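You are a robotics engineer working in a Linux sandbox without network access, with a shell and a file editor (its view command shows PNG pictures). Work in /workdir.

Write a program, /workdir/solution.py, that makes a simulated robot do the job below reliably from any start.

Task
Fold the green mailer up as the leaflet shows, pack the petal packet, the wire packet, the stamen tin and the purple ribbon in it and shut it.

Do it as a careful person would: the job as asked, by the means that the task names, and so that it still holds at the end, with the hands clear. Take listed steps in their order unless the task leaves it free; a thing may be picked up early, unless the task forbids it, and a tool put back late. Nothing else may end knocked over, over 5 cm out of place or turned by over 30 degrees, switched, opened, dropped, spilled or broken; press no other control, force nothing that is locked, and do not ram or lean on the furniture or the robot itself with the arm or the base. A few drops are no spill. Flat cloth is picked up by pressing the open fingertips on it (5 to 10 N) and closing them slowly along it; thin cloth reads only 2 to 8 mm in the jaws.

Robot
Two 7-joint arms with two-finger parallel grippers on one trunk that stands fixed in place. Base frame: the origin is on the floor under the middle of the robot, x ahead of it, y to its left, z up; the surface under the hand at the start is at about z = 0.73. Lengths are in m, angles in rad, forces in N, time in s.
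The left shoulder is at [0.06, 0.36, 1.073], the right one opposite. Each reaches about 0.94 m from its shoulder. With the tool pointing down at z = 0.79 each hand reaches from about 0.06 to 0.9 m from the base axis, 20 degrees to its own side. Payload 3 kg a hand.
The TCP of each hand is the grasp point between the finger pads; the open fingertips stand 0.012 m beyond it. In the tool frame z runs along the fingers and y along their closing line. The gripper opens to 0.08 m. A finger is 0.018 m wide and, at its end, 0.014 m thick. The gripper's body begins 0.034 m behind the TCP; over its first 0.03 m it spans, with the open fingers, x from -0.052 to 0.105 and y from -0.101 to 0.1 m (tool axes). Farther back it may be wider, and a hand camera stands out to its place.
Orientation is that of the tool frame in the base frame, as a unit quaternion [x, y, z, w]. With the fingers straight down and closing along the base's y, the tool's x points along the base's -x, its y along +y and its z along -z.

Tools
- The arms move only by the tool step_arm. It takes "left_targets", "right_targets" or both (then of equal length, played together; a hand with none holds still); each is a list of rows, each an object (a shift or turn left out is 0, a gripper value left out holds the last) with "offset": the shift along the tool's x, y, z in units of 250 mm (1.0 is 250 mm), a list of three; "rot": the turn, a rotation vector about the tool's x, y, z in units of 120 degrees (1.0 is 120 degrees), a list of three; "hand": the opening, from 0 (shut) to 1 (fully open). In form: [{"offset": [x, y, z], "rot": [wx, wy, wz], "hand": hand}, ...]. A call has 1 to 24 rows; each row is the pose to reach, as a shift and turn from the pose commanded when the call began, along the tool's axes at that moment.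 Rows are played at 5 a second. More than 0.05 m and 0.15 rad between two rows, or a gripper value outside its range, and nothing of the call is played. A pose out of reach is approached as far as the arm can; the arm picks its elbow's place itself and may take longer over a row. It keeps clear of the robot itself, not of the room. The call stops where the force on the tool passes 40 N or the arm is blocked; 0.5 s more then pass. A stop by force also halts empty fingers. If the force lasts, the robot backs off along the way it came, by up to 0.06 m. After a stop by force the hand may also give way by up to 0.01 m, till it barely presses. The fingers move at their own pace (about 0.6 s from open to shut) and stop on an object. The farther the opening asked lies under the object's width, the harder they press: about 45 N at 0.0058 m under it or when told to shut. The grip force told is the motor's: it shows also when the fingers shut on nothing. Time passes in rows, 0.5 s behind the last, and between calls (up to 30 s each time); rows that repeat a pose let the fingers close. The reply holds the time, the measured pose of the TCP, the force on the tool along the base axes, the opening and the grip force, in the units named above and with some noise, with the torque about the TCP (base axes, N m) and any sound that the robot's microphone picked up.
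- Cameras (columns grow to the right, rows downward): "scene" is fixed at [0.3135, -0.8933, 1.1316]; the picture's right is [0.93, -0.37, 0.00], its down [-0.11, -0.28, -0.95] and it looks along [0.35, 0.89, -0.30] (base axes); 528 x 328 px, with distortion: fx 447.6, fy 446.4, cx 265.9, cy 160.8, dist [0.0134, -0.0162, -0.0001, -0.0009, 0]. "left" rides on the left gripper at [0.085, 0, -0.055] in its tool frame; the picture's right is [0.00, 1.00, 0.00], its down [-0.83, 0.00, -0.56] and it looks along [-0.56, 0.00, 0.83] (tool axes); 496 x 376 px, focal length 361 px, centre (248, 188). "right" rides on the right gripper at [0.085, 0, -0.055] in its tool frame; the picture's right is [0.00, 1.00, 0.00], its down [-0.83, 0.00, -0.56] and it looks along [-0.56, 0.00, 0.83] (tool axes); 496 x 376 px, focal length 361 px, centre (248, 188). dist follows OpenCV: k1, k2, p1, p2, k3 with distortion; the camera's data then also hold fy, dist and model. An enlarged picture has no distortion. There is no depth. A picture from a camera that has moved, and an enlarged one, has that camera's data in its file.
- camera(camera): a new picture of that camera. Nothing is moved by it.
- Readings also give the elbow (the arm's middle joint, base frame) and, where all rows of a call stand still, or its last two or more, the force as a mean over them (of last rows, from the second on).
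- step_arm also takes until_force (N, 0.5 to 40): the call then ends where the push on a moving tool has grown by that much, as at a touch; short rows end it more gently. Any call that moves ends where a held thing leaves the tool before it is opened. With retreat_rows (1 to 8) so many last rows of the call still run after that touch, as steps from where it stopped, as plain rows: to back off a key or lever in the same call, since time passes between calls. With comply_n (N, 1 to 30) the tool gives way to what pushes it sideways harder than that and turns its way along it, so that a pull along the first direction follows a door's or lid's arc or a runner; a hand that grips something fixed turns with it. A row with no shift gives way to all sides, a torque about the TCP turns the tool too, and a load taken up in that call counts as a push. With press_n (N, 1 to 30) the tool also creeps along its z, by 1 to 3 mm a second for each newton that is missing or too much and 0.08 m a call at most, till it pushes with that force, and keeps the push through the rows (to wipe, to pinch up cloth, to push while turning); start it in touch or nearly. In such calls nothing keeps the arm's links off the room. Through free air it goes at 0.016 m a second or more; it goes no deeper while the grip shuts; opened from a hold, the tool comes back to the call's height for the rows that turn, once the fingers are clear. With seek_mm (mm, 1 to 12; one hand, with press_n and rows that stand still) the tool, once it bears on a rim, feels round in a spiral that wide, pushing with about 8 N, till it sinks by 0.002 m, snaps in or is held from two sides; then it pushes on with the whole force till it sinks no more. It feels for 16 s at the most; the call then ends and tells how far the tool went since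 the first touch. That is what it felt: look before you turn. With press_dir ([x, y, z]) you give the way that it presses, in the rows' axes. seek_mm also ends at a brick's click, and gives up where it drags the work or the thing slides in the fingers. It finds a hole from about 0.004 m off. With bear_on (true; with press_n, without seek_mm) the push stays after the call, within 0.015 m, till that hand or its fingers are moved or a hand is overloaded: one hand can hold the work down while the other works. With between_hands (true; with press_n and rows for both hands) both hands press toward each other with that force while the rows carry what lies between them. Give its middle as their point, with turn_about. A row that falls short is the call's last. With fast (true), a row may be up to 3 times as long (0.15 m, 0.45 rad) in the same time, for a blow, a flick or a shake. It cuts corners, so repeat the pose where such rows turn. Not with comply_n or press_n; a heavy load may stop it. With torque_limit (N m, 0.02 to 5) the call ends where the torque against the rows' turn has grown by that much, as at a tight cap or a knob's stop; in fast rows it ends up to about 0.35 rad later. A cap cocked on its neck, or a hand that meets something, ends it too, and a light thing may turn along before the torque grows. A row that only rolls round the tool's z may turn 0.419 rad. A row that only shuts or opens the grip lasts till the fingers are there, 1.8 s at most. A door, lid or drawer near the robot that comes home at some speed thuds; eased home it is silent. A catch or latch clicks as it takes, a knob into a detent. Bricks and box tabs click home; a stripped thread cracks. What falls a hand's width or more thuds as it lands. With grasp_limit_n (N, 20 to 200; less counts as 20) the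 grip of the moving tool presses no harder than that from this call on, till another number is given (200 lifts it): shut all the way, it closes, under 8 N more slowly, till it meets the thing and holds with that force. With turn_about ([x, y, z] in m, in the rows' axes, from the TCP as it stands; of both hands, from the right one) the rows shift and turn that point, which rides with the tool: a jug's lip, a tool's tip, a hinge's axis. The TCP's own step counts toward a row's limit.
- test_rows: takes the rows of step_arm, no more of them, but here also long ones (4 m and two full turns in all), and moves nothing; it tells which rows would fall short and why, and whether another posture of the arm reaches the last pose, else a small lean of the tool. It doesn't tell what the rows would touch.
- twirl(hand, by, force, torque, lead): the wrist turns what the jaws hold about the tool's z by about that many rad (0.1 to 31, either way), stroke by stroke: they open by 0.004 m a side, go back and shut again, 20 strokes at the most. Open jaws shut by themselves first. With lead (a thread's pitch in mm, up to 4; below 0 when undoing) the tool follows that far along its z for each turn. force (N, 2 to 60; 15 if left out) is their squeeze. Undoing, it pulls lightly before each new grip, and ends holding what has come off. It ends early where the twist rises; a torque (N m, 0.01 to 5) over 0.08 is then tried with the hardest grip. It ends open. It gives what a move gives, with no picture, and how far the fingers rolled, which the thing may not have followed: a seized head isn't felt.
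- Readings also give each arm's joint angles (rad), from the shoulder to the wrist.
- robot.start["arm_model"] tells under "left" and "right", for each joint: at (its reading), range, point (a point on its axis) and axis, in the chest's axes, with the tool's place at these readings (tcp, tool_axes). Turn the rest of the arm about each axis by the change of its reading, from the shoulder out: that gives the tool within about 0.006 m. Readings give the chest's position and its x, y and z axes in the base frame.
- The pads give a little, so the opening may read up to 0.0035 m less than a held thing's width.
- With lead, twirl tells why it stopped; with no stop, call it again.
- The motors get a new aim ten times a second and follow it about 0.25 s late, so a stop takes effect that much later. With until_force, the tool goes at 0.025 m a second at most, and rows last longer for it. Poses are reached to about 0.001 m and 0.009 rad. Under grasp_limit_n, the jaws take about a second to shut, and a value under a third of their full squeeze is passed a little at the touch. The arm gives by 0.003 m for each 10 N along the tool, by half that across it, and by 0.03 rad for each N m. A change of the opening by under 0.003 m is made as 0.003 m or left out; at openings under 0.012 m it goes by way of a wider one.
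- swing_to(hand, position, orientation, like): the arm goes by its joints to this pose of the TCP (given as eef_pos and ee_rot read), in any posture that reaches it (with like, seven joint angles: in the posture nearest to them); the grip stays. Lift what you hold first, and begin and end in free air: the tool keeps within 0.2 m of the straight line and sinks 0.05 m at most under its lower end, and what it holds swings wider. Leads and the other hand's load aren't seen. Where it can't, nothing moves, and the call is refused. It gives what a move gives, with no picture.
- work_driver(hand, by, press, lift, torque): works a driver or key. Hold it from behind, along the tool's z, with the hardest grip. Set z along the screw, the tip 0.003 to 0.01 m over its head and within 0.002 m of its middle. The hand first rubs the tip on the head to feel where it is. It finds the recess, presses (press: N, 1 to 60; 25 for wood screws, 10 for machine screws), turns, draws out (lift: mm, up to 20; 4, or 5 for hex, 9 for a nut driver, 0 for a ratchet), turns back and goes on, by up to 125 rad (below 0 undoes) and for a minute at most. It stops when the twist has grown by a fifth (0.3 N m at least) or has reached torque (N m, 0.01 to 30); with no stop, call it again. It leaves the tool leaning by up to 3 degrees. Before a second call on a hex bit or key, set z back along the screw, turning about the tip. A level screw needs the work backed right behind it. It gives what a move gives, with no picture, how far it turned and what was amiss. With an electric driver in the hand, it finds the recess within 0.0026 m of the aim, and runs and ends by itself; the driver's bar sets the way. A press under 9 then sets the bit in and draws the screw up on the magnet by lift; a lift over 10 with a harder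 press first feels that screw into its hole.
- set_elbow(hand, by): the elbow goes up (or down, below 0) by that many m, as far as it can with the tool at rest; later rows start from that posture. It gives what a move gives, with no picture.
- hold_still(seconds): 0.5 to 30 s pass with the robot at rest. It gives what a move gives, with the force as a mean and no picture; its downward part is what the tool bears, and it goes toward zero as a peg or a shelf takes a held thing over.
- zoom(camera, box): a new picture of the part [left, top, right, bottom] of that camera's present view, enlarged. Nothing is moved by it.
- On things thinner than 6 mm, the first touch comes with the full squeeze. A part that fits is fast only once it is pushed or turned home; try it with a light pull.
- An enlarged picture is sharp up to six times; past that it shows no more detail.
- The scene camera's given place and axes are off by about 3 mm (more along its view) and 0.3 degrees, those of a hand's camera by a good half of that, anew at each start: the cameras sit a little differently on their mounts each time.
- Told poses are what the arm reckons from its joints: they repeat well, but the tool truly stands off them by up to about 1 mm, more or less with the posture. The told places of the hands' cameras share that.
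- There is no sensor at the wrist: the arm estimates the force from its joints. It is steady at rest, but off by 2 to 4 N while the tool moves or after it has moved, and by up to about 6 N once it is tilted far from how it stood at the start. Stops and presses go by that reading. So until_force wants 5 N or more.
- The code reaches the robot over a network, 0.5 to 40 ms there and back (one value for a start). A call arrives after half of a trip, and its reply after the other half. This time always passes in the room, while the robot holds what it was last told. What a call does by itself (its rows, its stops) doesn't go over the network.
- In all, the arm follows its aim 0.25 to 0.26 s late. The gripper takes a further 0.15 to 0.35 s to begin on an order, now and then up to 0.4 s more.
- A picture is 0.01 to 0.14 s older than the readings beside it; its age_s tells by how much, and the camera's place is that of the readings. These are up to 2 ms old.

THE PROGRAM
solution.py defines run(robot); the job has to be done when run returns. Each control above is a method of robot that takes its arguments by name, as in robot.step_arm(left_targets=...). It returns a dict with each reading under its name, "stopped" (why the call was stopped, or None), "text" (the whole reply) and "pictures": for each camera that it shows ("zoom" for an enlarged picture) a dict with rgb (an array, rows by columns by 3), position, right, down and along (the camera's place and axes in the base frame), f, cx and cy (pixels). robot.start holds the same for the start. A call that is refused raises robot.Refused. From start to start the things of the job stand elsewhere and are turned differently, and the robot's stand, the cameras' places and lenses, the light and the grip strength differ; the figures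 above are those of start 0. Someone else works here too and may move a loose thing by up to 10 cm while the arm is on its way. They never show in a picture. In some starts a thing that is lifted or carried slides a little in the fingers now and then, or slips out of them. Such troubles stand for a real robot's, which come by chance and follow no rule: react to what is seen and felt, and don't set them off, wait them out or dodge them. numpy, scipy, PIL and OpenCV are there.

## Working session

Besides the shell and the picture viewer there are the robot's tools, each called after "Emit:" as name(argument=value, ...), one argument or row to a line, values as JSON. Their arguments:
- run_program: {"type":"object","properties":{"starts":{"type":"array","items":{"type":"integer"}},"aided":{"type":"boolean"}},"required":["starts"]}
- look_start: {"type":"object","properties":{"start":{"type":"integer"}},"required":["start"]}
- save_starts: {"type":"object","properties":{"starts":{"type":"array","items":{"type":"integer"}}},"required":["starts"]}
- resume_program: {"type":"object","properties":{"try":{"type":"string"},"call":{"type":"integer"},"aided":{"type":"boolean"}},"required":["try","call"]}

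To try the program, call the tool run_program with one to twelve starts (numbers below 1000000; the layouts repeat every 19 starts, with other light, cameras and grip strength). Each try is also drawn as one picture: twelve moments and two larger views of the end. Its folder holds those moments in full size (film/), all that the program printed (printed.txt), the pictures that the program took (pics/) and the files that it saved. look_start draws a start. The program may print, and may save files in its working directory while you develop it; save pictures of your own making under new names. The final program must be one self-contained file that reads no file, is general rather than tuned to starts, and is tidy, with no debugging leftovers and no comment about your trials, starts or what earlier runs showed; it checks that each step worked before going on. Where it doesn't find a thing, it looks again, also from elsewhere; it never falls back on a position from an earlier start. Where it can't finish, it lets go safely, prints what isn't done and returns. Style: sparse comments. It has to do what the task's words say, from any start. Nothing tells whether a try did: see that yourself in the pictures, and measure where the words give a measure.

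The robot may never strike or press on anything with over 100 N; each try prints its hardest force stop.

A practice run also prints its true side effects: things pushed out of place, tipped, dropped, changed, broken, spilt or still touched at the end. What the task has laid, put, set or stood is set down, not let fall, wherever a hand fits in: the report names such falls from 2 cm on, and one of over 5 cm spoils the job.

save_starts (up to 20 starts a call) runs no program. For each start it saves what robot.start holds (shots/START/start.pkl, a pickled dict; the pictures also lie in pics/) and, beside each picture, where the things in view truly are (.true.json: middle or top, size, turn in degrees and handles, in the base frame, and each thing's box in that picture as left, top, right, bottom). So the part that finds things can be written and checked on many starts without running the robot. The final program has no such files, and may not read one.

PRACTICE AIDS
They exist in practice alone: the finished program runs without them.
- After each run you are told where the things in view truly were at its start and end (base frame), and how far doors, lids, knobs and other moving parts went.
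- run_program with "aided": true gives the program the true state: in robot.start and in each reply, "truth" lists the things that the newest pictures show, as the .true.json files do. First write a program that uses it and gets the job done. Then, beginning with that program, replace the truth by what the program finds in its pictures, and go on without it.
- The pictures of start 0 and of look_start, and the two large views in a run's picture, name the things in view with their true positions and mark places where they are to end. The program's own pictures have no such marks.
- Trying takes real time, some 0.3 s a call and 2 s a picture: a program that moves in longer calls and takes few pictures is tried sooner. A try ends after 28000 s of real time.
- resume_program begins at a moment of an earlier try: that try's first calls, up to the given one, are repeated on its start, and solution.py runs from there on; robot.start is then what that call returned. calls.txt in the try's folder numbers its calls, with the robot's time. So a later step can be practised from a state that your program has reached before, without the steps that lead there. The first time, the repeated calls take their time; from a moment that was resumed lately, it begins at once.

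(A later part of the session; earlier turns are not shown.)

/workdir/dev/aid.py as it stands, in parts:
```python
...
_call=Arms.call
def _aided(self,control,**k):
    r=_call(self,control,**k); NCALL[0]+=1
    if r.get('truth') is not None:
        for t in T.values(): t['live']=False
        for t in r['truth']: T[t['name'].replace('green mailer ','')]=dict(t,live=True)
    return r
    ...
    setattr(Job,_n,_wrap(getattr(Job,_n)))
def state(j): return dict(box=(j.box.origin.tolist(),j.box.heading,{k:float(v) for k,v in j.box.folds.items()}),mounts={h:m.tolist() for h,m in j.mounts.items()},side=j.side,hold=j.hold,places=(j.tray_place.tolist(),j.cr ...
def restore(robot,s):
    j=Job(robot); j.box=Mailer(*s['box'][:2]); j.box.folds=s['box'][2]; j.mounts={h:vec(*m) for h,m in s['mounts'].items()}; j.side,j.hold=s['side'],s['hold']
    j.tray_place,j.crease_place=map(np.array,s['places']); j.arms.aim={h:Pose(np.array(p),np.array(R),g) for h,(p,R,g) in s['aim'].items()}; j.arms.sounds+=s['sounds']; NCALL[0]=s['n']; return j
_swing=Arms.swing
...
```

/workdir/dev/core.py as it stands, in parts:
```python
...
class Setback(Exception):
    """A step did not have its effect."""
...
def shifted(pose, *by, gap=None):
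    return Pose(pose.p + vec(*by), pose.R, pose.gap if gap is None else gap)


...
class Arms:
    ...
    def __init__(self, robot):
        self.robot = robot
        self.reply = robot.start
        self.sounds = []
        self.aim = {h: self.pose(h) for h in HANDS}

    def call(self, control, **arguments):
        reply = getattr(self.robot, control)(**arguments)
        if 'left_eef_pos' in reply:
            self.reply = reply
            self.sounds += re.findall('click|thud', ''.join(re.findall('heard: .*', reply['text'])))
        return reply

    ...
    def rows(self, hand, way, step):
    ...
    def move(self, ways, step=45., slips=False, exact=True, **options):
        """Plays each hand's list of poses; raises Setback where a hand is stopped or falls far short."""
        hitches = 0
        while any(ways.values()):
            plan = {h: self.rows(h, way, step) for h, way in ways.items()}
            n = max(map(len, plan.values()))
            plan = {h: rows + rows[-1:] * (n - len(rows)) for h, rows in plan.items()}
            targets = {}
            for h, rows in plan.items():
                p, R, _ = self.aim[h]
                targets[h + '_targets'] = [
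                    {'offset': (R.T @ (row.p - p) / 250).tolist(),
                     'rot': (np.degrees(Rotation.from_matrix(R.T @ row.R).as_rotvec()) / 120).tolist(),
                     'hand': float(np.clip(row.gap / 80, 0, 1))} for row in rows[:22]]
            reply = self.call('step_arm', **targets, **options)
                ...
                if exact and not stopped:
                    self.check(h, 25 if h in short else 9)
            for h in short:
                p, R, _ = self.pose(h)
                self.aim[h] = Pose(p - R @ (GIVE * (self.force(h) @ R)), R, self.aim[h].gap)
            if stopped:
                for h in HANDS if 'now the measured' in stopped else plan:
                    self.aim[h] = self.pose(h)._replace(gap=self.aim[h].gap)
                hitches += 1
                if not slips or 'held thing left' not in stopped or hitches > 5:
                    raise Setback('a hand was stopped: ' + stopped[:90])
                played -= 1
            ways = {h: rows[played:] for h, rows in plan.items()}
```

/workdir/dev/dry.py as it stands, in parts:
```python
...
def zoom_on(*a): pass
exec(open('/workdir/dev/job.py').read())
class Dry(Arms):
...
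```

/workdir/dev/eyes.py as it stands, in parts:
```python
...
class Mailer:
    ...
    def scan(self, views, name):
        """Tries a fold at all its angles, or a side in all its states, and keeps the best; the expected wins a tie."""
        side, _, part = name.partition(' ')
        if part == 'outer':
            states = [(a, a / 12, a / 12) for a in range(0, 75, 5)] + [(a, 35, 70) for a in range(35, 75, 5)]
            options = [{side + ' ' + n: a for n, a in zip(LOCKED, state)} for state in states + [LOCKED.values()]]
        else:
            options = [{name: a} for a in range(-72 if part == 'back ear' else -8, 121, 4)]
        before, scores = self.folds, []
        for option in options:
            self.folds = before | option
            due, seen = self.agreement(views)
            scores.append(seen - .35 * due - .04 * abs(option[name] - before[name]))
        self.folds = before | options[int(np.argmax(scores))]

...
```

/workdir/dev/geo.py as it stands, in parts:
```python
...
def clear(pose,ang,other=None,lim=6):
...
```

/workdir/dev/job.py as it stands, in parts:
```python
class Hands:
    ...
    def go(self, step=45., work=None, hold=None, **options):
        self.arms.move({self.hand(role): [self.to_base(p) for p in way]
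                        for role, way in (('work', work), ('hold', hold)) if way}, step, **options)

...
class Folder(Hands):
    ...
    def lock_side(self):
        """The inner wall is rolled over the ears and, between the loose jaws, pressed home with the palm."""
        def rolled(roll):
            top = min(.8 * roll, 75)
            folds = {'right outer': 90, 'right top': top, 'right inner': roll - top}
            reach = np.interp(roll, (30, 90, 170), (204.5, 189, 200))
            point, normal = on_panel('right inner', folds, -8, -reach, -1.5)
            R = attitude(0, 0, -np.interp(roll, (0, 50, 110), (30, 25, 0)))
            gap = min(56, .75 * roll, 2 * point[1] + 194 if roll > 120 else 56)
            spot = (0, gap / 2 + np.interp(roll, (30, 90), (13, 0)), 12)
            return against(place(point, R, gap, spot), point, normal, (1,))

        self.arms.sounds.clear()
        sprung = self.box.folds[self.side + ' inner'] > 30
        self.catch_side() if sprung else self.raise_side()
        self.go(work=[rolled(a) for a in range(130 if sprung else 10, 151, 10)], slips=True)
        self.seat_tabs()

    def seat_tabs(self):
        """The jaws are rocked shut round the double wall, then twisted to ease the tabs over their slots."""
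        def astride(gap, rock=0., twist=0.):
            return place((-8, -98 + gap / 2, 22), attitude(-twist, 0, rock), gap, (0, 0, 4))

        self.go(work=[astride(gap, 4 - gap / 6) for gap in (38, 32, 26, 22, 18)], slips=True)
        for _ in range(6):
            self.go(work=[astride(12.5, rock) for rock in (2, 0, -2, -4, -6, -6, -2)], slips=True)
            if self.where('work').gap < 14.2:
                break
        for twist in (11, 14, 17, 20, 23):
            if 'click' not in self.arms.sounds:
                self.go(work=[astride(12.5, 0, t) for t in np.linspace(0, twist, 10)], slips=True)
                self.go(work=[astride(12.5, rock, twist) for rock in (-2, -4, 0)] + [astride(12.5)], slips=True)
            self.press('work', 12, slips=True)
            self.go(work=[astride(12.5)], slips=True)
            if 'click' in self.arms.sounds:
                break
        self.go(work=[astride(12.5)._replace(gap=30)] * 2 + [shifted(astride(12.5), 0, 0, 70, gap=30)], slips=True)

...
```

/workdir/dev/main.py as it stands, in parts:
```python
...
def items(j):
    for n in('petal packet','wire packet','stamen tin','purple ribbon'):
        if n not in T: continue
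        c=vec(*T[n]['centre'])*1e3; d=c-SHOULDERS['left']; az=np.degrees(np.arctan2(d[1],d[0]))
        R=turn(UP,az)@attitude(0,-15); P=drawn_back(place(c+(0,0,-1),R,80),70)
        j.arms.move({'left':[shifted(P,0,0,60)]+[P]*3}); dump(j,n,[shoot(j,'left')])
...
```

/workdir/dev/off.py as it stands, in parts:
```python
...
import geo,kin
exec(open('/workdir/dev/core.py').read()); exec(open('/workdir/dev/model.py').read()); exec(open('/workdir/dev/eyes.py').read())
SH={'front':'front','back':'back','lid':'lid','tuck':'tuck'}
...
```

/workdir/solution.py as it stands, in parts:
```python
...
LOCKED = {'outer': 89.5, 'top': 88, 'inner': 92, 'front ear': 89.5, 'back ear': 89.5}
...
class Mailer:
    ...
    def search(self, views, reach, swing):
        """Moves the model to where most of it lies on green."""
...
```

View /tmp/s.png

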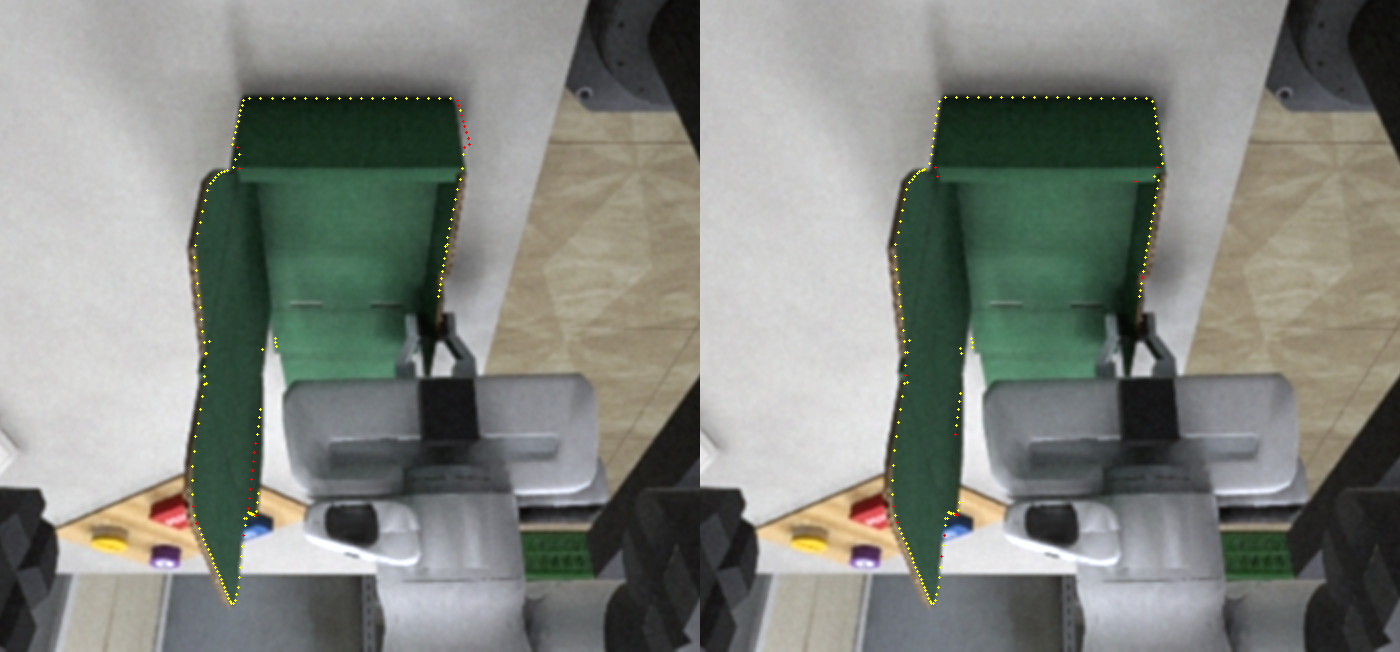

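```bash
cd /workdir; python3 - <<'E'
import re
def sub(f,a,b):
    s=open(f).read(); assert s.count(a)==1,(f,a,s.count(a)); open(f,'w').write(s.replace(a,b))
sub('dev/core.py','''        hitches = 0
        while any(ways.values()):
            plan = {h: self.rows(h, way, step) for h, way in ways.items()}
            n = max(map(len, plan.values()))
''','''        hitches, n = 0, np.inf
        while any(ways.values()):
            plan = {h: self.rows(h, way, step) for h, way in ways.items()}
            before, n = n, max(map(len, plan.values()))
            hitches += n >= before
            if hitches > 4:
                raise Setback('a hand cannot get on')
''')
sub('dev/core.py','''                hitches += 1
                if not slips or 'held thing left' not in stopped or hitches > 5:
''','''                if not slips or 'held thing left' not in stopped:
''')
sub('dev/eyes.py','range(0, 75, 5)] + [(a, 35, 70) for a in range(35, 75, 5)]','range(0, 61, 5)] + [(a, 35, 70) for a in range(35, 61, 5)]')
sub('dev/job.py','''        self.seat_tabs()

''','''        self.seat_tabs()
        self.box.folds.update({self.side + ' ' + part: angle for part, angle in LOCKED.items()})

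''')
sub('dev/job.py','''        self.arms.sounds.clear()
        sprung =''','''        sprung =''')
sub('dev/job.py','''        self.go(work=[astride(gap, 4 - gap / 6)''','''        self.arms.sounds.clear()
        self.go(work=[astride(gap, 4 - gap / 6)''')
sub('dev/job.py','(11, 14, 17, 20, 23):','(12, 16, 20, 23, 26, 26):')
sub('dev/job.py','''        self.go(work=[astride(12.5)._replace(gap=30)] * 2 + [shifted(astride(12.5), 0, 0, 70, gap=30)], slips=True)''',
'''        loose = astride(12.5)._replace(gap=30)
        self.go(work=[loose, loose, shifted(loose, 0, 0, 65), shifted(loose, 0, -70, 85)], slips=True)''')
sub('dev/aid.py','''    r=_call(self,control,**k); NCALL[0]+=1
''','''    if NCALL[0]>900 or self.reply['time_s']>1400: raise RuntimeError('dev budget')
    r=_call(self,control,**k); NCALL[0]+=1
''')
E
dev/b; grep -n "hitches" solution.py
```

```text
165:        hitches, n = 0, np.inf
169:            hitches += n >= before
170:            if hitches > 4:
```

```bash
cd /workdir; cat > dev/sub.py <<'E'
def sub(f,a,b):
    f='/workdir/dev/'+f; s=open(f).read(); assert s.count(a)==1,(f,a,s.count(a)); open(f,'w').write(s.replace(a,b))
E
python3 - <<'E'
exec(open('/workdir/dev/sub.py').read())
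sub('job.py','''        self.arms.sounds.clear()
        self.go(work=[astride(gap, 4 - gap / 6)''','''        clicks = self.arms.clicks
        self.go(work=[astride(gap, 4 - gap / 6)''')
sub('job.py',"if 'click' not in self.arms.sounds:","if self.arms.clicks == clicks:")
sub('job.py',"if 'click' in self.arms.sounds:","if self.arms.clicks > clicks:")
sub('core.py',"self.sounds = []","self.clicks = 0")
sub('core.py',"self.sounds += re.findall('click|thud', ''.join(re.findall('heard: .*', reply['text'])))","self.clicks += bool(re.search('heard: .*click', reply['text']))")
sub('flow.py',"'click' in self.arms.sounds","self.arms.clicks")
sub('flow.py',"self.arms.sounds.clear()","self.arms.clicks = 0")
sub('aid.py',"sounds=list(j.arms.sounds)","sounds=j.arms.clicks")
sub('aid.py',"j.arms.sounds+=s['sounds']","j.arms.clicks=int(bool(s['sounds']))")
E
dev/b; grep -n sounds solution.py
```

```text
1343:def state(j): return dict(box=(j.box.origin.tolist(),j.box.heading,{k:float(v) for k,v in j.box.folds.items()}),mounts={h:m.tolist() for h,m in j.mounts.items()},side=j.side,hold=j.hold,places=(j.tray_place.tolist(),j.crease_place.tolist()),aim={h:(a.p.tolist(),a.R.tolist(),float(a.gap)) for h,a in j.arms.aim.items()},sounds=j.arms.clicks,n=NCALL[0])
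1346:    j.tray_place,j.crease_place=map(np.array,s['places']); j.arms.aim={h:Pose(np.array(p),np.array(R),g) for h,(p,R,g) in s['aim'].items()}; j.arms.clicks=int(bool(s['sounds'])); NCALL[0]=s['n']; return j
```

Emit:
run_program(
  starts=[25,30,23,35,20,27],
  aided=true,
)

```text
start 25: the program ran to its end; ended at 867 s after 475 calls; force stops 1, the hardest at 40 N; side effects: none; picture: runs/080_start25/film.png
truly, at the start (base frame, m): green mailer middle [0.364, -0.179, 0.731], turned -80.0 degrees; petal packet middle [0.659, 0.261, 0.745], turned -79.0 degrees; green mailer inside top [0.368, -0.178, 0.733], turned -80.0 degrees; wire packet middle [0.576, 0.244, 0.744], turned -79.0 degrees; stamen tin middle [0.631, 0.398, 0.745], turned -169.0 degrees; purple ribbon middle [0.548, 0.381, 0.745], turned 11.0 degrees; green mailer left lid wing middle [0.515, -0.046, 0.731], turned to 0.0 degrees (shut 90.0, open 0.0); green mailer left back ear middle [0.428, -0.049, 0.731], turned to 0.0 degrees (shut 90.0, open 0.0); green mailer lid middle [0.531, -0.151, 0.731], turned to -0.0 degrees (shut 90.0, open 0.0); green mailer back wall middle [0.449, -0.165, 0.731], turned to -0.0 degrees (shut 90.0, open 0.0); green mailer left outer wall middle [0.344, -0.055, 0.731], turned to -0.0 degrees (shut 90.0, open 0.0); green mailer left wall top middle [0.338, -0.024, 0.731], turned to 0.0 degrees (shut 90.0, open 0.0); green mailer tuck flap middle [0.611, -0.137, 0.731], turned to -0.0 degrees (shut 90.0, open 0.0); green mailer left inner wall middle [0.333, 0.008, 0.731], turned to 0.0 degrees (shut 90.0, open 0.0); parts board middle [0.608, 0.311, 0.733], turned -169.0 degrees; green mailer right lid wing middle [0.55,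 -0.255, 0.731], turned to 0.0 degrees (shut 90.0, open 0.0)
truly, at the end (base frame, m): green mailer right wall top middle [0.51, -0.311, 0.79], turned to 87.0 degrees (shut 90.0, open 0.0); green mailer left wall top middle [0.51, -0.126, 0.789], turned to 93.3 degrees (shut 90.0, open 0.0); green mailer right outer wall middle [0.51, -0.315, 0.761], turned to 89.5 degrees (shut 90.0, open 0.0); green mailer right lid wing middle [0.51, -0.302, 0.767], turned to 94.3 degrees (shut 90.0, open 0.0); green mailer left outer wall middle [0.51, -0.123, 0.761], turned to 89.5 degrees (shut 90.0, open 0.0); green mailer left lid wing middle [0.51, -0.136, 0.767], turned to 93.6 degrees (shut 90.0, open 0.0); green mailer right inner wall middle [0.51, -0.308, 0.761], turned to 92.3 degrees (shut 90.0, open 0.0); green mailer left inner wall middle [0.51, -0.13, 0.761], turned to 85.9 degrees (shut 90.0, open 0.0); green mailer lid middle [0.51, -0.219, 0.788], turned to 89.9 degrees (shut 90.0, open 0.0); green mailer tuck flap middle [0.456, -0.219, 0.762], turned to 89.7 degrees (shut 90.0, open 0.0); green mailer back wall middle [0.566, -0.219, 0.761], turned to 91.2 degrees (shut 90.0, open 0.0); green mailer front wall middle [0.453, -0.219, 0.76], turned to 89.2 degrees (shut 90.0, open 0.0); leaflet middle [0.825, -0.101, 0.863], turned -108.0 degrees; parts board middle [0.608, 0.311, 0.733], turned -169.0 degrees
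truly, parts that move: green mailer left lid wing turns from 90 (shut) to 0 (open) degrees: 0 at the start, 0 to 158.2 on the way, 93.6 at the end; green mailer left back ear turns from 90 (shut) to 0 (open) degrees: 0 at the start, -74.3 to 153.8 on the way, 89.5 at the end; green mailer lid turns from 90 (shut) to 0 (open) degrees: -0 at the start, -4.9 to 89.9 on the way, 89.9 at the end; green mailer back wall turns from 90 (shut) to 0 (open) degrees: -0 at the start, -0 to 161 on the way, 91.2 at the end; green mailer left outer wall turns from 90 (shut) to 0 (open) degrees: -0 at the start, -0 to 90.4 on the way, 89.5 at the end; green mailer left wall top turns from 90 (shut) to 0 (open) degrees: 0 at the start, -0.5 to 98.2 on the way, 93.3 at the end; green mailer tuck flap turns from 90 (shut) to 0 (open) degrees: -0 at the start, -0 to 108.7 on the way, 89.7 at the end; green mailer left inner wall turns from 90 (shut) to 0 (open) degrees: 0 at the start, -0.1 to 108.7 on the way, 85.9 at the end
[46] trying to lift the front wall: a hand was stopped: stopped in row 4 (left hand): the force on the tool passed its limit at 40 N (t
[264] trying to pack the stamen tin: it was moved
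[279] trying to pack the stamen tin: it was moved
[294] trying to pack the stamen tin: it was moved
[310] trying to pack the stamen tin: it was moved
[325] trying to pack the purple ribbon: it was moved
[358] trying to pack the stamen tin: it was moved
[373] trying to pack the stamen tin: it was moved
[387] trying to pack the stamen tin: it was moved
[475] The mailer is folded, packed and shut.

start 30: the program ran to its end; ended at 459 s after 249 calls; force stops 1, the hardest at 40 N; side effects: none; picture: runs/080_start30/film.png
truly, at the start (base frame, m): green mailer middle [0.581, -0.259, 0.731], turned -125.0 degrees; petal packet middle [0.578, 0.128, 0.745], turned -105.0 degrees; green mailer inside top [0.584, -0.261, 0.733], turned -125.0 degrees; wire packet middle [0.496, 0.149, 0.744], turned -105.0 degrees; stamen tin middle [0.613, 0.263, 0.745], turned 165.0 degrees; purple ribbon middle [0.531, 0.285, 0.745], turned -15.0 degrees; parts board middle [0.554, 0.196, 0.733], turned 165.0 degrees; green mailer front wall middle [0.511, -0.21, 0.731], turned to 0.0 degrees (shut 90.0, open 0.0); green mailer left front ear middle [0.579, -0.114, 0.731], turned to -0.0 degrees (shut 90.0, open 0.0); green mailer left outer wall middle [0.652, -0.156, 0.731], turned to -0.0 degrees (shut 90.0, open 0.0); green mailer right front ear middle [0.445, -0.307, 0.731], turned to -0.0 degrees (shut 90.0, open 0.0); green mailer left wall top middle [0.671, -0.13, 0.731], turned to 0.0 degrees (shut 90.0, open 0.0); green mailer back wall middle [0.651, -0.308, 0.731], turned to -0.0 degrees (shut 90.0, open 0.0); green mailer right outer wall middle [0.509, -0.361, 0.731], turned to -0.0 degrees (shut 90.0, open 0.0); green mailer left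 inner wall middle [0.689, -0.103, 0.731], turned to 0.0 degrees (shut 90.0, open 0.0); green mailer left back ear middle [0.717, -0.211, 0.731], turned to 0.0 degrees (shut 90.0, open 0.0)
truly, at the end (base frame, m): green mailer middle [0.512, -0.22, 0.731], turned -90.0 degrees; petal packet middle [0.511, -0.268, 0.742], turned 1.0 degrees; green mailer inside top [0.516, -0.22, 0.733], turned -90.0 degrees; wire packet middle [0.496, 0.149, 0.744], turned -105.0 degrees; stamen tin middle [0.613, 0.263, 0.745], turned 165.0 degrees; purple ribbon middle [0.531, 0.285, 0.745], turned -15.0 degrees; green mailer tuck flap middle [0.567, -0.22, 0.925], turned to 0.1 degrees (shut 90.0, open 0.0); green mailer lid middle [0.568, -0.22, 0.844], turned to 0.9 degrees (shut 90.0, open 0.0); green mailer left lid wing middle [0.568, -0.114, 0.845], turned to 0.3 degrees (shut 90.0, open 0.0); green mailer right lid wing middle [0.569, -0.325, 0.845], turned to 0.3 degrees (shut 90.0, open 0.0); green mailer left wall top middle [0.512, -0.127, 0.79], turned to 86.8 degrees (shut 90.0, open 0.0); green mailer back wall middle [0.569, -0.22, 0.761], turned to 89.7 degrees (shut 90.0, open 0.0); green mailer right wall top middle [0.513, -0.313, 0.79], turned to 88.7 degrees (shut 90.0, open 0.0); green mailer left inner wall middle [0.512, -0.131, 0.761], turned to 92.5 degrees (shut 90.0, open 0.0); green mailer left back ear middle [0.543, -0.127, 0.759], turned to 89.5 degrees (shut 90.0, open 0.0); green mailer left outer wall middle [0.512, -0.124, 0.761], turned to 89.5 degrees (shut 90.0, open 0.0)
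truly, parts that move: green mailer front wall turns from 90 (shut) to 0 (open) degrees: 0 at the start, -2.4 to 142.2 on the way, 89.1 at the end; green mailer left front ear turns from 90 (shut) to 0 (open) degrees: -0 at the start, -16.3 to 149.3 on the way, 89.5 at the end; green mailer left outer wall turns from 90 (shut) to 0 (open) degrees: -0 at the start, -0 to 90.4 on the way, 89.5 at the end; green mailer right front ear turns from 90 (shut) to 0 (open) degrees: -0 at the start, -16.3 to 147 on the way, 89.5 at the end; green mailer left wall top turns from 90 (shut) to 0 (open) degrees: 0 at the start, -0.5 to 98.2 on the way, 86.8 at the end; green mailer back wall turns from 90 (shut) to 0 (open) degrees: -0 at the start, -0 to 159.9 on the way, 89.7 at the end; green mailer right outer wall turns from 90 (shut) to 0 (open) degrees: -0 at the start, -0 to 90 on the way, 89.5 at the end; green mailer left inner wall turns from 90 (shut) to 0 (open) degrees: 0 at the start, 0 to 108.6 on the way, 92.5 at the end
[28] trying to lift the front wall: a hand was stopped: stopped in row 5 (right hand): the force on the tool passed its limit at 40 N (
[243] trying to pack the wire packet: a hand cannot get on
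[249] Stopped (a hand cannot get on). Not done: packing, shutting the lid.

start 23: the program ran to its end; ended at 898 s after 535 calls; force stops 0; side effects: none; picture: runs/080_start23/film.png
truly, at the start (base frame, m): green mailer middle [0.555, -0.101, 0.731], turned -98.0 degrees; petal packet middle [0.691, 0.232, 0.745], turned -139.0 degrees; green mailer inside top [0.559, -0.101, 0.733], turned -98.0 degrees; wire packet middle [0.636, 0.297, 0.744], turned -139.0 degrees; stamen tin middle [0.797, 0.324, 0.745], turned 131.0 degrees; purple ribbon middle [0.742, 0.388, 0.745], turned -49.0 degrees; green mailer front wall middle [0.471, -0.088, 0.731], turned to 0.0 degrees (shut 90.0, open 0.0); green mailer back wall middle [0.64, -0.113, 0.731], turned to -0.0 degrees (shut 90.0, open 0.0); green mailer left outer wall middle [0.573, 0.023, 0.731], turned to -0.0 degrees (shut 90.0, open 0.0); green mailer right outer wall middle [0.537, -0.224, 0.731], turned to -0.0 degrees (shut 90.0, open 0.0); green mailer left front ear middle [0.489, 0.028, 0.731], turned to -0.0 degrees (shut 90.0, open 0.0); green mailer left back ear middle [0.655, 0.003, 0.731], turned to 0.0 degrees (shut 90.0, open 0.0); green mailer left wall top middle [0.578, 0.055, 0.731], turned to 0.0 degrees (shut 90.0, open 0.0); green mailer right front ear middle [0.455, -0.205, 0.731], turned to -0.0 degrees (shut 90.0, open 0.0); green mailer right back ear middle [0.621, -0.229, 0.731], turned to 0.0 degrees (shut 90.0, open 0.0); green mailer right wall top middle [0.532, -0.256, 0.731], turned to 0.0 degrees (shut 90.0, open 0.0)
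truly, at the end (base frame, m): green mailer middle [0.511, -0.219, 0.731], turned -90.0 degrees; petal packet middle [0.691, 0.232, 0.745], turned -139.0 degrees; green mailer inside top [0.515, -0.219, 0.733], turned -90.0 degrees; wire packet middle [0.636, 0.297, 0.744], turned -139.0 degrees; stamen tin middle [0.527, -0.203, 0.742], turned 178.0 degrees; purple ribbon middle [0.483, -0.219, 0.742], turned -52.0 degrees; green mailer tuck flap middle [0.566, -0.219, 0.925], turned to 0.1 degrees (shut 90.0, open 0.0); green mailer lid middle [0.568, -0.219, 0.844], turned to 1.3 degrees (shut 90.0, open 0.0); green mailer left lid wing middle [0.567, -0.114, 0.845], turned to 0.1 degrees (shut 90.0, open 0.0); green mailer right lid wing middle [0.567, -0.325, 0.845], turned to 0.6 degrees (shut 90.0, open 0.0); green mailer left wall top middle [0.511, -0.127, 0.79], turned to 88.0 degrees (shut 90.0, open 0.0); green mailer right wall top middle [0.511, -0.312, 0.79], turned to 87.9 degrees (shut 90.0, open 0.0); green mailer back wall middle [0.568, -0.219, 0.761], turned to 89.6 degrees (shut 90.0, open 0.0); green mailer front wall middle [0.454, -0.219, 0.76], turned to 89.0 degrees (shut 90.0, open 0.0); green mailer left inner wall middle [0.511, -0.13, 0.761], turned to 91.3 degrees (shut 90.0, open 0.0); green mailer right inner wall middle [0.511, -0.308, 0.761], turned to 91.4 degrees (shut 90.0, open 0.0)
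truly, parts that move: green mailer front wall turns from 90 (shut) to 0 (open) degrees: 0 at the start, -2.4 to 142.3 on the way, 89 at the end; green mailer back wall turns from 90 (shut) to 0 (open) degrees: -0 at the start, -0 to 160.1 on the way, 89.6 at the end; green mailer left outer wall turns from 90 (shut) to 0 (open) degrees: -0 at the start, -0 to 90.2 on the way, 89.5 at the end; green mailer right outer wall turns from 90 (shut) to 0 (open) degrees: -0 at the start, -0 to 90.4 on the way, 89.5 at the end; green mailer left front ear turns from 90 (shut) to 0 (open) degrees: -0 at the start, -16.6 to 148.4 on the way, 89.5 at the end; green mailer left back ear turns from 90 (shut) to 0 (open) degrees: 0 at the start, -71.3 to 155.9 on the way, 89.5 at the end; green mailer left wall top turns from 90 (shut) to 0 (open) degrees: 0 at the start, -0.5 to 98.2 on the way, 88 at the end; green mailer right front ear turns from 90 (shut) to 0 (open) degrees: -0 at the start, -16.6 to 149.2 on the way, 89.5 at the end
[221] trying to pack the petal packet: it was moved
[236] trying to pack the petal packet: it was moved
[251] trying to pack the petal packet: it was moved
[266] trying to pack the petal packet: it was moved
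[281] trying to pack the wire packet: it was moved
[296] trying to pack the wire packet: it was moved
[311] trying to pack the wire packet: it was moved
[326] trying to pack the wire packet: it was moved
[342] trying to pack the stamen tin: it was moved
[356] trying to pack the stamen tin: it was moved
[370] trying to pack the stamen tin: it was moved
[421] trying to pack the petal packet: it was moved
[437] trying to pack the petal packet: it was moved
[452] trying to pack the petal packet: it was moved
[467] trying to pack the petal packet: it was moved
[482] trying to pack the wire packet: it was moved
[497] trying to pack the wire packet: it was moved
[512] trying to pack the wire packet: it was moved
[527] trying to pack the wire packet: it was moved
[535] Stopped (could not pack the petal packet and the wire packet). Not done: packing, shutting the lid.

start 35: the program ran to its end; ended at 785 s after 412 calls; force stops 0; side effects: none; picture: runs/080_start35/film.png
truly, at the start (base frame, m): green mailer middle [0.536, -0.187, 0.731], turned -86.0 degrees; petal packet middle [0.84, 0.08, 0.745], turned -87.0 degrees; green mailer inside top [0.54, -0.187, 0.733], turned -86.0 degrees; wire packet middle [0.755, 0.075, 0.744], turned -87.0 degrees; stamen tin middle [0.833, 0.22, 0.745], turned -177.0 degrees; purple ribbon middle [0.748, 0.215, 0.745], turned 3.0 degrees; green mailer front wall middle [0.451, -0.193, 0.731], turned to -0.0 degrees (shut 90.0, open 0.0); green mailer right front ear middle [0.461, -0.31, 0.731], turned to -0.0 degrees (shut 90.0, open 0.0); green mailer right outer wall middle [0.545, -0.312, 0.731], turned to -0.0 degrees (shut 90.0, open 0.0); green mailer right wall top middle [0.548, -0.344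, 0.731], turned to 0.0 degrees (shut 90.0, open 0.0); green mailer back wall middle [0.622, -0.181, 0.731], turned to -0.0 degrees (shut 90.0, open 0.0); green mailer right inner wall middle [0.55, -0.376, 0.731], turned to 0.0 degrees (shut 90.0, open 0.0); green mailer right back ear middle [0.629, -0.298, 0.731], turned to 0.0 degrees (shut 90.0, open 0.0); green mailer left front ear middle [0.444, -0.076, 0.731], turned to -0.0 degrees (shut 90.0, open 0.0); green mailer left outer wall middle [0.528, -0.062, 0.731], turned to -0.0 degrees (shut 90.0, open 0.0); green mailer left wall top middle [0.525, -0.03, 0.731], turned to 0.0 degrees (shut 90.0, open 0.0)
truly, at the end (base frame, m): green mailer right wall top middle [0.505, -0.32, 0.79], turned to 87.7 degrees (shut 90.0, open 0.0); green mailer left wall top middle [0.507, -0.135, 0.789], turned to 93.5 degrees (shut 90.0, open 0.0); green mailer right outer wall middle [0.505, -0.324, 0.761], turned to 89.5 degrees (shut 90.0, open 0.0); green mailer right lid wing middle [0.505, -0.31, 0.768], turned to 94.9 degrees (shut 90.0, open 0.0); green mailer left outer wall middle [0.507, -0.131, 0.761], turned to 89.5 degrees (shut 90.0, open 0.0); green mailer left lid wing middle [0.507, -0.144, 0.768], turned to 94.0 degrees (shut 90.0, open 0.0); green mailer right inner wall middle [0.505, -0.316, 0.761], turned to 91.6 degrees (shut 90.0, open 0.0); green mailer left inner wall middle [0.507, -0.139, 0.761], turned to 85.7 degrees (shut 90.0, open 0.0); green mailer lid middle [0.507, -0.227, 0.789], turned to 89.0 degrees (shut 90.0, open 0.0); green mailer tuck flap middle [0.452, -0.227, 0.764], turned to 90.6 degrees (shut 90.0, open 0.0); green mailer back wall middle [0.562, -0.228, 0.761], turned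 to 91.2 degrees (shut 90.0, open 0.0); green mailer front wall middle [0.449, -0.227, 0.76], turned to 89.2 degrees (shut 90.0, open 0.0); parts board middle [0.797, 0.138, 0.733], turned -177.0 degrees
truly, parts that move: green mailer front wall turns from 90 (shut) to 0 (open) degrees: -0 at the start, -1.6 to 142.2 on the way, 89.2 at the end; green mailer right front ear turns from 90 (shut) to 0 (open) degrees: -0 at the start, -16.1 to 148.1 on the way, 89.5 at the end; green mailer right outer wall turns from 90 (shut) to 0 (open) degrees: -0 at the start, -0 to 90.2 on the way, 89.5 at the end; green mailer right wall top turns from 90 (shut) to 0 (open) degrees: 0 at the start, 0 to 98 on the way, 87.7 at the end; green mailer back wall turns from 90 (shut) to 0 (open) degrees: -0 at the start, -0 to 159.9 on the way, 91.2 at the end; green mailer right inner wall turns from 90 (shut) to 0 (open) degrees: 0 at the start, 0 to 108.7 on the way, 91.6 at the end; green mailer right back ear turns from 90 (shut) to 0 (open) degrees: 0 at the start, -70.6 to 152.6 on the way, 89.5 at the end; green mailer left front ear turns from 90 (shut) to 0 (open) degrees: -0 at the start, -16.1 to 148.4 on the way, 89.5 at the end
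[298] trying to pack the stamen tin: it was moved
[412] The mailer is folded, packed and shut.

start 20: the program ran to its end; ended at 675 s after 346 calls; force stops 0; side effects: none; picture: runs/080_start20/film.png
truly, at the start (base frame, m): green mailer middle [0.545, -0.167, 0.731], turned -71.0 degrees; petal packet middle [0.514, 0.221, 0.745], turned 114.0 degrees; green mailer inside top [0.549, -0.166, 0.733], turned -71.0 degrees; wire packet middle [0.592, 0.255, 0.744], turned 114.0 degrees; stamen tin middle [0.571, 0.093, 0.745], turned 24.0 degrees; purple ribbon middle [0.649, 0.127, 0.745], turned -156.0 degrees; green mailer back wall middle [0.626, -0.14, 0.731], turned to -0.0 degrees (shut 90.0, open 0.0); parts board middle [0.575, 0.182, 0.733], turned 24.0 degrees; green mailer lid middle [0.706, -0.114, 0.731], turned to -0.0 degrees (shut 90.0, open 0.0); green mailer right back ear middle [0.662, -0.252, 0.731], turned to 0.0 degrees (shut 90.0, open 0.0); green mailer right lid wing middle [0.74, -0.214, 0.731], turned to 0.0 degrees (shut 90.0, open 0.0); green mailer right outer wall middle [0.585, -0.286, 0.731], turned to -0.0 degrees (shut 90.0, open 0.0); green mailer left back ear middle [0.588, -0.029, 0.731], turned to 0.0 degrees (shut 90.0, open 0.0); green mailer left lid wing middle [0.673, -0.013, 0.731], turned to 0.0 degrees (shut 90.0, open 0.0); green mailer right wall top middle [0.595, -0.317, 0.731], turned to 0.0 degrees (shut 90.0, open 0.0); green mailer tuck flap middle [0.782, -0.088, 0.731], turned to -0.0 degrees (shut 90.0, open 0.0)
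truly, at the end (base frame, m): green mailer right wall top middle [0.512, -0.313, 0.79], turned to 86.3 degrees (shut 90.0, open 0.0); green mailer left wall top middle [0.511, -0.128, 0.789], turned to 93.2 degrees (shut 90.0, open 0.0); green mailer right outer wall middle [0.512, -0.317, 0.761], turned to 89.5 degrees (shut 90.0, open 0.0); green mailer right lid wing middle [0.512, -0.303, 0.768], turned to 96.0 degrees (shut 90.0, open 0.0); green mailer left outer wall middle [0.511, -0.125, 0.761], turned to 89.5 degrees (shut 90.0, open 0.0); green mailer left lid wing middle [0.511, -0.138, 0.768], turned to 94.7 degrees (shut 90.0, open 0.0); green mailer right inner wall middle [0.512, -0.31, 0.761], turned to 93.0 degrees (shut 90.0, open 0.0); green mailer left inner wall middle [0.511, -0.132, 0.761], turned to 86.1 degrees (shut 90.0, open 0.0); green mailer lid middle [0.512, -0.221, 0.789], turned to 89.2 degrees (shut 90.0, open 0.0); parts board middle [0.585, 0.183, 0.733], turned 27.0 degrees; green mailer tuck flap middle [0.458, -0.221, 0.763], turned to 90.4 degrees (shut 90.0, open 0.0); green mailer back wall middle [0.568, -0.221, 0.761], turned to 91.1 degrees (shut 90.0, open 0.0); green mailer front wall middle [0.455, -0.221, 0.76], turned to 89.2 degrees (shut 90.0, open 0.0)
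truly, parts that move: green mailer back wall turns from 90 (shut) to 0 (open) degrees: -0 at the start, -0 to 159.4 on the way, 91.1 at the end; green mailer lid turns from 90 (shut) to 0 (open) degrees: -0 at the start, -4.4 to 89.2 on the way, 89.2 at the end; green mailer right back ear turns from 90 (shut) to 0 (open) degrees: 0 at the start, -69.3 to 154.9 on the way, 89.5 at the end; green mailer right lid wing turns from 90 (shut) to 0 (open) degrees: 0 at the start, 0 to 161.5 on the way, 96 at the end; green mailer right outer wall turns from 90 (shut) to 0 (open) degrees: -0 at the start, -0 to 90 on the way, 89.5 at the end; green mailer left back ear turns from 90 (shut) to 0 (open) degrees: 0 at the start, -69.3 to 159.8 on the way, 89.5 at the end; green mailer left lid wing turns from 90 (shut) to 0 (open) degrees: 0 at the start, 0 to 159.6 on the way, 94.7 at the end; green mailer right wall top turns from 90 (shut) to 0 (open) degrees: 0 at the start, 0 to 97.8 on the way, 86.3 at the end
[346] The mailer is folded, packed and shut.

start 27: the program ran to its end; ended at 853 s after 526 calls; force stops 0; side effects: none; picture: runs/080_start27/film.png
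truly, at the start (base frame, m): green mailer middle [0.517, -0.173, 0.731], turned -104.0 degrees; petal packet middle [0.739, 0.25, 0.745], turned -11.0 degrees; green mailer inside top [0.521, -0.174, 0.733], turned -104.0 degrees; wire packet middle [0.723, 0.167, 0.744], turned -11.0 degrees; stamen tin middle [0.601, 0.276, 0.745], turned -101.0 degrees; purple ribbon middle [0.586, 0.193, 0.745], turned 79.0 degrees; green mailer back wall middle [0.6, -0.194, 0.731], turned to -0.0 degrees (shut 90.0, open 0.0); green mailer left back ear middle [0.628, -0.08, 0.731], turned to 0.0 degrees (shut 90.0, open 0.0); green mailer left outer wall middle [0.548, -0.052, 0.731], turned to -0.0 degrees (shut 90.0, open 0.0); parts board middle [0.673, 0.222, 0.733], turned -101.0 degrees; green mailer left wall top middle [0.556, -0.021, 0.731], turned to 0.0 degrees (shut 90.0, open 0.0); green mailer lid middle [0.681, -0.215, 0.731], turned to -0.0 degrees (shut 90.0, open 0.0); green mailer left lid wing middle [0.708, -0.113, 0.731], turned to 0.0 degrees (shut 90.0, open 0.0); green mailer front wall middle [0.435, -0.152, 0.731], turned to 0.0 degrees (shut 90.0, open 0.0); green mailer left front ear middle [0.465, -0.039, 0.731], turned to -0.0 degrees (shut 90.0, open 0.0); green mailer left inner wall middle [0.564, 0.01, 0.731], turned to 0.0 degrees (shut 90.0, open 0.0)
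truly, at the end (base frame, m): green mailer middle [0.51, -0.219, 0.731], turned -90.0 degrees; petal packet middle [0.739, 0.25, 0.745], turned -11.0 degrees; green mailer inside top [0.514, -0.219, 0.733], turned -90.0 degrees; wire packet middle [0.723, 0.167, 0.744], turned -11.0 degrees; stamen tin middle [0.525, -0.206, 0.742], turned -46.0 degrees; purple ribbon middle [0.482, -0.223, 0.742], turned 98.0 degrees; green mailer tuck flap middle [0.566, -0.219, 0.925], turned to 0.1 degrees (shut 90.0, open 0.0); green mailer lid middle [0.567, -0.219, 0.844], turned to 0.7 degrees (shut 90.0, open 0.0); green mailer left lid wing middle [0.566, -0.113, 0.845], turned to 0.3 degrees (shut 90.0, open 0.0); green mailer right lid wing middle [0.567, -0.325, 0.845], turned to 0.3 degrees (shut 90.0, open 0.0); green mailer left wall top middle [0.509, -0.127, 0.79], turned to 85.6 degrees (shut 90.0, open 0.0); green mailer right wall top middle [0.51, -0.312, 0.79], turned to 87.5 degrees (shut 90.0, open 0.0); green mailer back wall middle [0.567, -0.219, 0.761], turned to 89.5 degrees (shut 90.0, open 0.0); green mailer front wall middle [0.453, -0.22, 0.76], turned to 89.0 degrees (shut 90.0, open 0.0); green mailer left inner wall middle [0.509, -0.13, 0.762], turned to 93.7 degrees (shut 90.0, open 0.0); green mailer right inner wall middle [0.51, -0.308, 0.761], turned to 91.8 degrees (shut 90.0, open 0.0)
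truly, parts that move: green mailer back wall turns from 90 (shut) to 0 (open) degrees: -0 at the start, -0 to 160.6 on the way, 89.5 at the end; green mailer left back ear turns from 90 (shut) to 0 (open) degrees: 0 at the start, -72.9 to 152.3 on the way, 89.5 at the end; green mailer left outer wall turns from 90 (shut) to 0 (open) degrees: -0 at the start, -0 to 90 on the way, 89.5 at the end; green mailer left wall top turns from 90 (shut) to 0 (open) degrees: 0 at the start, -0.5 to 98.2 on the way, 85.6 at the end; green mailer lid turns from 90 (shut) to 0 (open) degrees: -0 at the start, -5.1 to 1.7 on the way, 0.7 at the end; green mailer left lid wing turns from 90 (shut) to 0 (open) degrees: 0 at the start, 0 to 0.4 on the way, 0.3 at the end; green mailer front wall turns from 90 (shut) to 0 (open) degrees: 0 at the start, -2.9 to 142.5 on the way, 89 at the end; green mailer left front ear turns from 90 (shut) to 0 (open) degrees: -0 at the start, -17.1 to 148.6 on the way, 89.5 at the end
[223] trying to pack the petal packet: it was moved
[237] trying to pack the petal packet: it was moved
[251] trying to pack the petal packet: it was moved
[265] trying to pack the petal packet: it was moved
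[279] trying to pack the wire packet: it was moved
[293] trying to pack the wire packet: it was moved
[307] trying to pack the wire packet: it was moved
[321] trying to pack the wire packet: it was moved
[335] trying to pack the stamen tin: it was moved
[350] trying to pack the stamen tin: it was moved
[365] trying to pack the stamen tin: it was moved
[416] trying to pack the petal packet: it was moved
[431] trying to pack the petal packet: it was moved
[446] trying to pack the petal packet: it was moved
[461] trying to pack the petal packet: it was moved
[476] trying to pack the wire packet: it was moved
[491] trying to pack the wire packet: it was moved
[505] trying to pack the wire packet: it was moved
[519] trying to pack the wire packet: it was moved
[526] Stopped (could not pack the petal packet and the wire packet). Not done: packing, shutting the lid.
```

```bash
cd /workdir; dev/ev 080_start23 'SIGHT|MISSING|^!!' 130 | head -22; dev/ev 080_start25 'SIGHT|MISSING|^!!' 170 | head -24;  dev/lg 080_start30 36 190
```

```text
=== 080_start23
[19] SIGHT 03 petal packet [694.0, 233.0, 743.0] yaw 41 m0.4 h18 err[3.4, 1.1, -1.9]
[19] SIGHT 04 wire packet [642.0, 299.0, 739.0] yaw 41 m0.9 h17 err[5.6, 2.4, -5.5]
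[19] SIGHT 05 stamen tin [798.0, 324.0, 745.0] yaw -9 m0.9 h18 err[0.8, -0.2, -0.0]
[19] SIGHT 06 purple ribbon [750.0, 393.0, 739.0] yaw 36 m1.9 h18 err[8.3, 5.2, -6.0]
[19] SIGHT 07 petal packet [696.0, 233.0, 743.0] yaw 40 m0.4 h18 err[4.9, 1.5, -2.5]
[19] SIGHT 08 wire packet [644.0, 299.0, 739.0] yaw 40 m0.7 h17 err[8.1, 2.2, -5.5]
[19] SIGHT 09 stamen tin [798.0, 324.0, 745.0] yaw -2 m0.8 h18 err[0.7, -0.1, -0.0]
[19] SIGHT 10 purple ribbon [753.0, 394.0, 739.0] yaw 9 m2.1 h18 err[11.4, 5.7, -6.0]
[216] SIGHT 27 petal packet [695.0, 233.0, 743.0] yaw 41 m0.4 h18 err[3.5, 1.4, -1.8]
[218] SIGHT 28 petal packet [692.0, 234.0, 745.0] yaw 41 m0.6 h18 err[0.7, 1.9, -0.0]
[221] SIGHT 29 petal packet None
!! [221] t=435 trying to pack the petal packet: it was moved
[229] MISSING ['pp', 'wp', 'st', 'pr']
[231] SIGHT 31 petal packet [695.0, 233.0, 742.0] yaw 42 m0.4 h18 err[4.2, 1.1, -3.0]
[233] SIGHT 32 petal packet [692.0, 234.0, 745.0] yaw 41 m0.5 h18 err[0.9, 2.0, -0.0]
[236] SIGHT 33 petal packet None
!! [236] t=456 trying to pack the petal packet: it was moved
[244] MISSING ['pp', 'wp', 'st', 'pr']
[246] SIGHT 35 petal packet [694.0, 233.0, 743.0] yaw 42 m0.3 h18 err[3.3, 1.2, -1.8]
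[248] SIGHT 36 petal packet [692.0, 234.0, 745.0] yaw 40 m0.5 h18 err[0.7, 2.0, -0.0]
[251] SIGHT 37 petal packet None
=== 080_start25
[19] SIGHT 03 petal packet [660.0, 261.0, 743.0] yaw 101 m0.4 h18 err[1.1, 0.3, -1.8]
[19] SIGHT 04 wire packet [577.0, 244.0, 740.0] yaw 101 m0.4 h17 err[1.3, 0.3, -4.3]
[19] SIGHT 05 stamen tin [630.0, 398.0, 745.0] yaw 5 m0.4 h18 err[-0.9, 0.4, -0.0]
[19] SIGHT 06 purple ribbon [549.0, 385.0, 741.0] yaw 19 m1.3 h18 err[0.7, 3.5, -3.6]
[19] SIGHT 07 petal packet [660.0, 261.0, 744.0] yaw 100 m0.4 h18 err[1.3, 0.5, -1.2]
[19] SIGHT 08 wire packet [581.0, 245.0, 739.0] yaw 101 m0.8 h17 err[4.5, 0.6, -5.5]
[19] SIGHT 09 stamen tin [630.0, 399.0, 745.0] yaw 2 m0.6 h18 err[-1.0, 0.7, -0.0]
[19] SIGHT 10 purple ribbon [550.0, 385.0, 741.0] yaw 19 m1.1 h18 err[2.3, 3.7, -3.6]
!! [46] t=64 trying to lift the front wall: a hand was stopped: stopped in row 4 (left hand): the force on the tool passed its limit at 40 N (the readings
[223] SIGHT 28 petal packet [659.0, 261.0, 745.0] yaw 101 m0.4 h18 err[0.5, 0.2, -0.5]
[225] SIGHT 29 petal packet [658.0, 261.0, 745.0] yaw 102 m0.5 h18 err[-1.2, 0.1, -0.0]
[228] SIGHT 30 petal packet [656.0, 261.0, 744.0] yaw 97 m1.5 h18 err[-2.8, -0.2, -0.8]
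[239] MISSING ['wp', 'st', 'pr'] pp[-1, -47, 12] t0 y0
[241] SIGHT 32 wire packet [577.0, 245.0, 740.0] yaw 101 m0.4 h17 err[1.1, 0.7, -3.8]
[243] SIGHT 33 wire packet [575.0, 244.0, 744.0] yaw 102 m0.3 h17 err[-1.5, -0.1, 0.5]
[246] SIGHT 34 wire packet [578.0, 246.0, 744.0] yaw -72 m1.2 h17 err[2.3, 1.5, 0.5]
[257] MISSING ['st', 'pr'] pp[-1, -47, 12] t0 y0  wp[2, 53, 11] t0 y0
[259] SIGHT 36 stamen tin [630.0, 398.0, 745.0] yaw 4 m0.4 h18 err[-0.9, 0.4, -0.0]
[261] SIGHT 37 stamen tin [633.0, 398.0, 742.0] yaw 0 m0.4 h18 err[2.0, -0.2, -2.9]
[264] SIGHT 38 stamen tin [643.0, 398.0, 739.0] yaw 10 m2.3 h18 err[11.5, -0.1, -6.0]
!! [264] t=496 trying to pack the stamen tin: it was moved
[272] MISSING ['st', 'pr'] pp[-1, -47, 12] t0 y0  wp[2, 53, 11] t0 y0
[274] SIGHT 40 stamen tin [630.0, 399.0, 745.0] yaw 4 m0.5 h18 err[-0.8, 0.9, -0.0]
=== 080_start30
[218] LOOK 26 353/404 (512,-221,0.6)  err(-0.1,-0.5,0.3) 
    q l[0.7,-0.2,-0.4,2.3,-0.1,1.0,0.4]
[220] SIGHT 27 petal packet [582.0, 126.0, 742.0] yaw 76 m0.5 h18 err[3.6, -2.1, -3.5]
[221]   close_in_on L[-1,0,0] off(-0.3,0.4,-0.6) 
[222] SIGHT 28 petal packet [577.0, 127.0, 745.0] yaw 75 m0.2 h18 err[-0.9, -0.9, -0.0]
[223]   put_in L[0,0,-2] off(-0.3,0.4,-0.6) 
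[224]   lower L[0,1,0] off(-0.3,0.4,-0.6) 
[225] SIGHT 29 petal packet [577.0, 127.0, 744.0] yaw 76 m0.5 h18 err[-1.0, -0.6, -0.7]
[226]   put_in L[0,1,0]w43.5/26N off(-0.3,0.4,-0.6) 
[227]   carry L[0,0,-2]w43.5/27N off(-0.3,0.4,-0.6) 
[228]   carry L[0,0,-1]w43.5/26N off(-0.1,0.4,-0.4) 
    q r[-0.3,-0.1,-0.0,2.3,0.3,1.1,-2.1]
[230] LOOK 30 183/205 (513,-219,0.2)  err(1.2,0.8,0.0) 
[231]   carry L[0,-2,-3]w43.5/26N off(-1.1,-0.5,0.1) 
[232]   lower L[-1,-4,-2]w43.5/27N off(-1.1,-0.5,0.1) 
[233]   put_in L[-1,-4,-2] off(-1.1,-0.5,0.1) 
[234]   put_in L[-1,-2,-2] off(-1.1,-0.7,0.1) 
    > 235 left hand SHORT: row 4 (row 4: the arm is stretched; short by 0.005 m and 0.017 rad)
    q l[0.7,1.2,0.4,0.5,-0.1,1.8,0.9]
[237] MISSING ['wp', 'st', 'pr'] pp[-1, -48, 12] t0 y0
    > 238 left hand SHORT: row 2 (row 2: joint 4 at its end (1 is at the shoulder); short by 0.023 m and 0.017 rad)
    > 239 left hand SHORT: row 1 (row 1: joint 4 at its end (1 is at the shoulder); short by 0.032 m and 0.035 rad)
    > 240 left hand SHORT: row 1 (row 1: joint 4 at its end (1 is at the shoulder); short by 0.032 m and 0.035 rad)
    > 241 left hand SHORT: row 1 (row 1: joint 4 at its end (1 is at the shoulder); short by 0.032 m and 0.035 rad)
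    > 242 left hand SHORT: row 1 (row 1: joint 4 at its end (1 is at the shoulder); short by 0.031 m and 0.035 rad)
    > 243 left hand SHORT: row 1 (row 1: joint 4 at its end (1 is at the shoulder); short by 0.03 m and 0.035 rad)
    q l[0.8,1.3,0.5,0.1,-0.3,2.0,0.9]
!! [243] trying to pack the wire packet: a hand cannot get on
    > 244 left hand SHORT: row 2 (row 2: joint 4 at its end (1 is at the shoulder); short by 0.018 m and 0.14 rad)
    > 245 left hand SHORT: row 1 (row 1: joint 4 at its end (1 is at the shoulder); short by 0.018 m and 0.122 rad)
    > 246 left hand SHORT: row 1 (row 1: joint 4 at its end (1 is at the shoulder); short by 0.018 m and 0.122 rad)
    > 247 left hand SHORT: row 1 (row 1: joint 4 at its end (1 is at the shoulder); short by 0.018 m and 0.122 rad)
    > 248 left hand SHORT: row 1 (row 1: joint 4 at its end (1 is at the shoulder); short by 0.017 m and 0.122 rad)
    > 249 left hand SHORT: row 1 (row 1: joint 4 at its end (1 is at the shoulder); short by 0.017 m and 0.122 rad)
    q l[0.7,1.3,0.8,0.1,-0.6,2.0,0.8] r[-0.3,-0.1,-0.0,2.3,0.3,1.1,-2.1]
!! [249] Stopped (a hand cannot get on). Not done: packing, shutting the lid.
```

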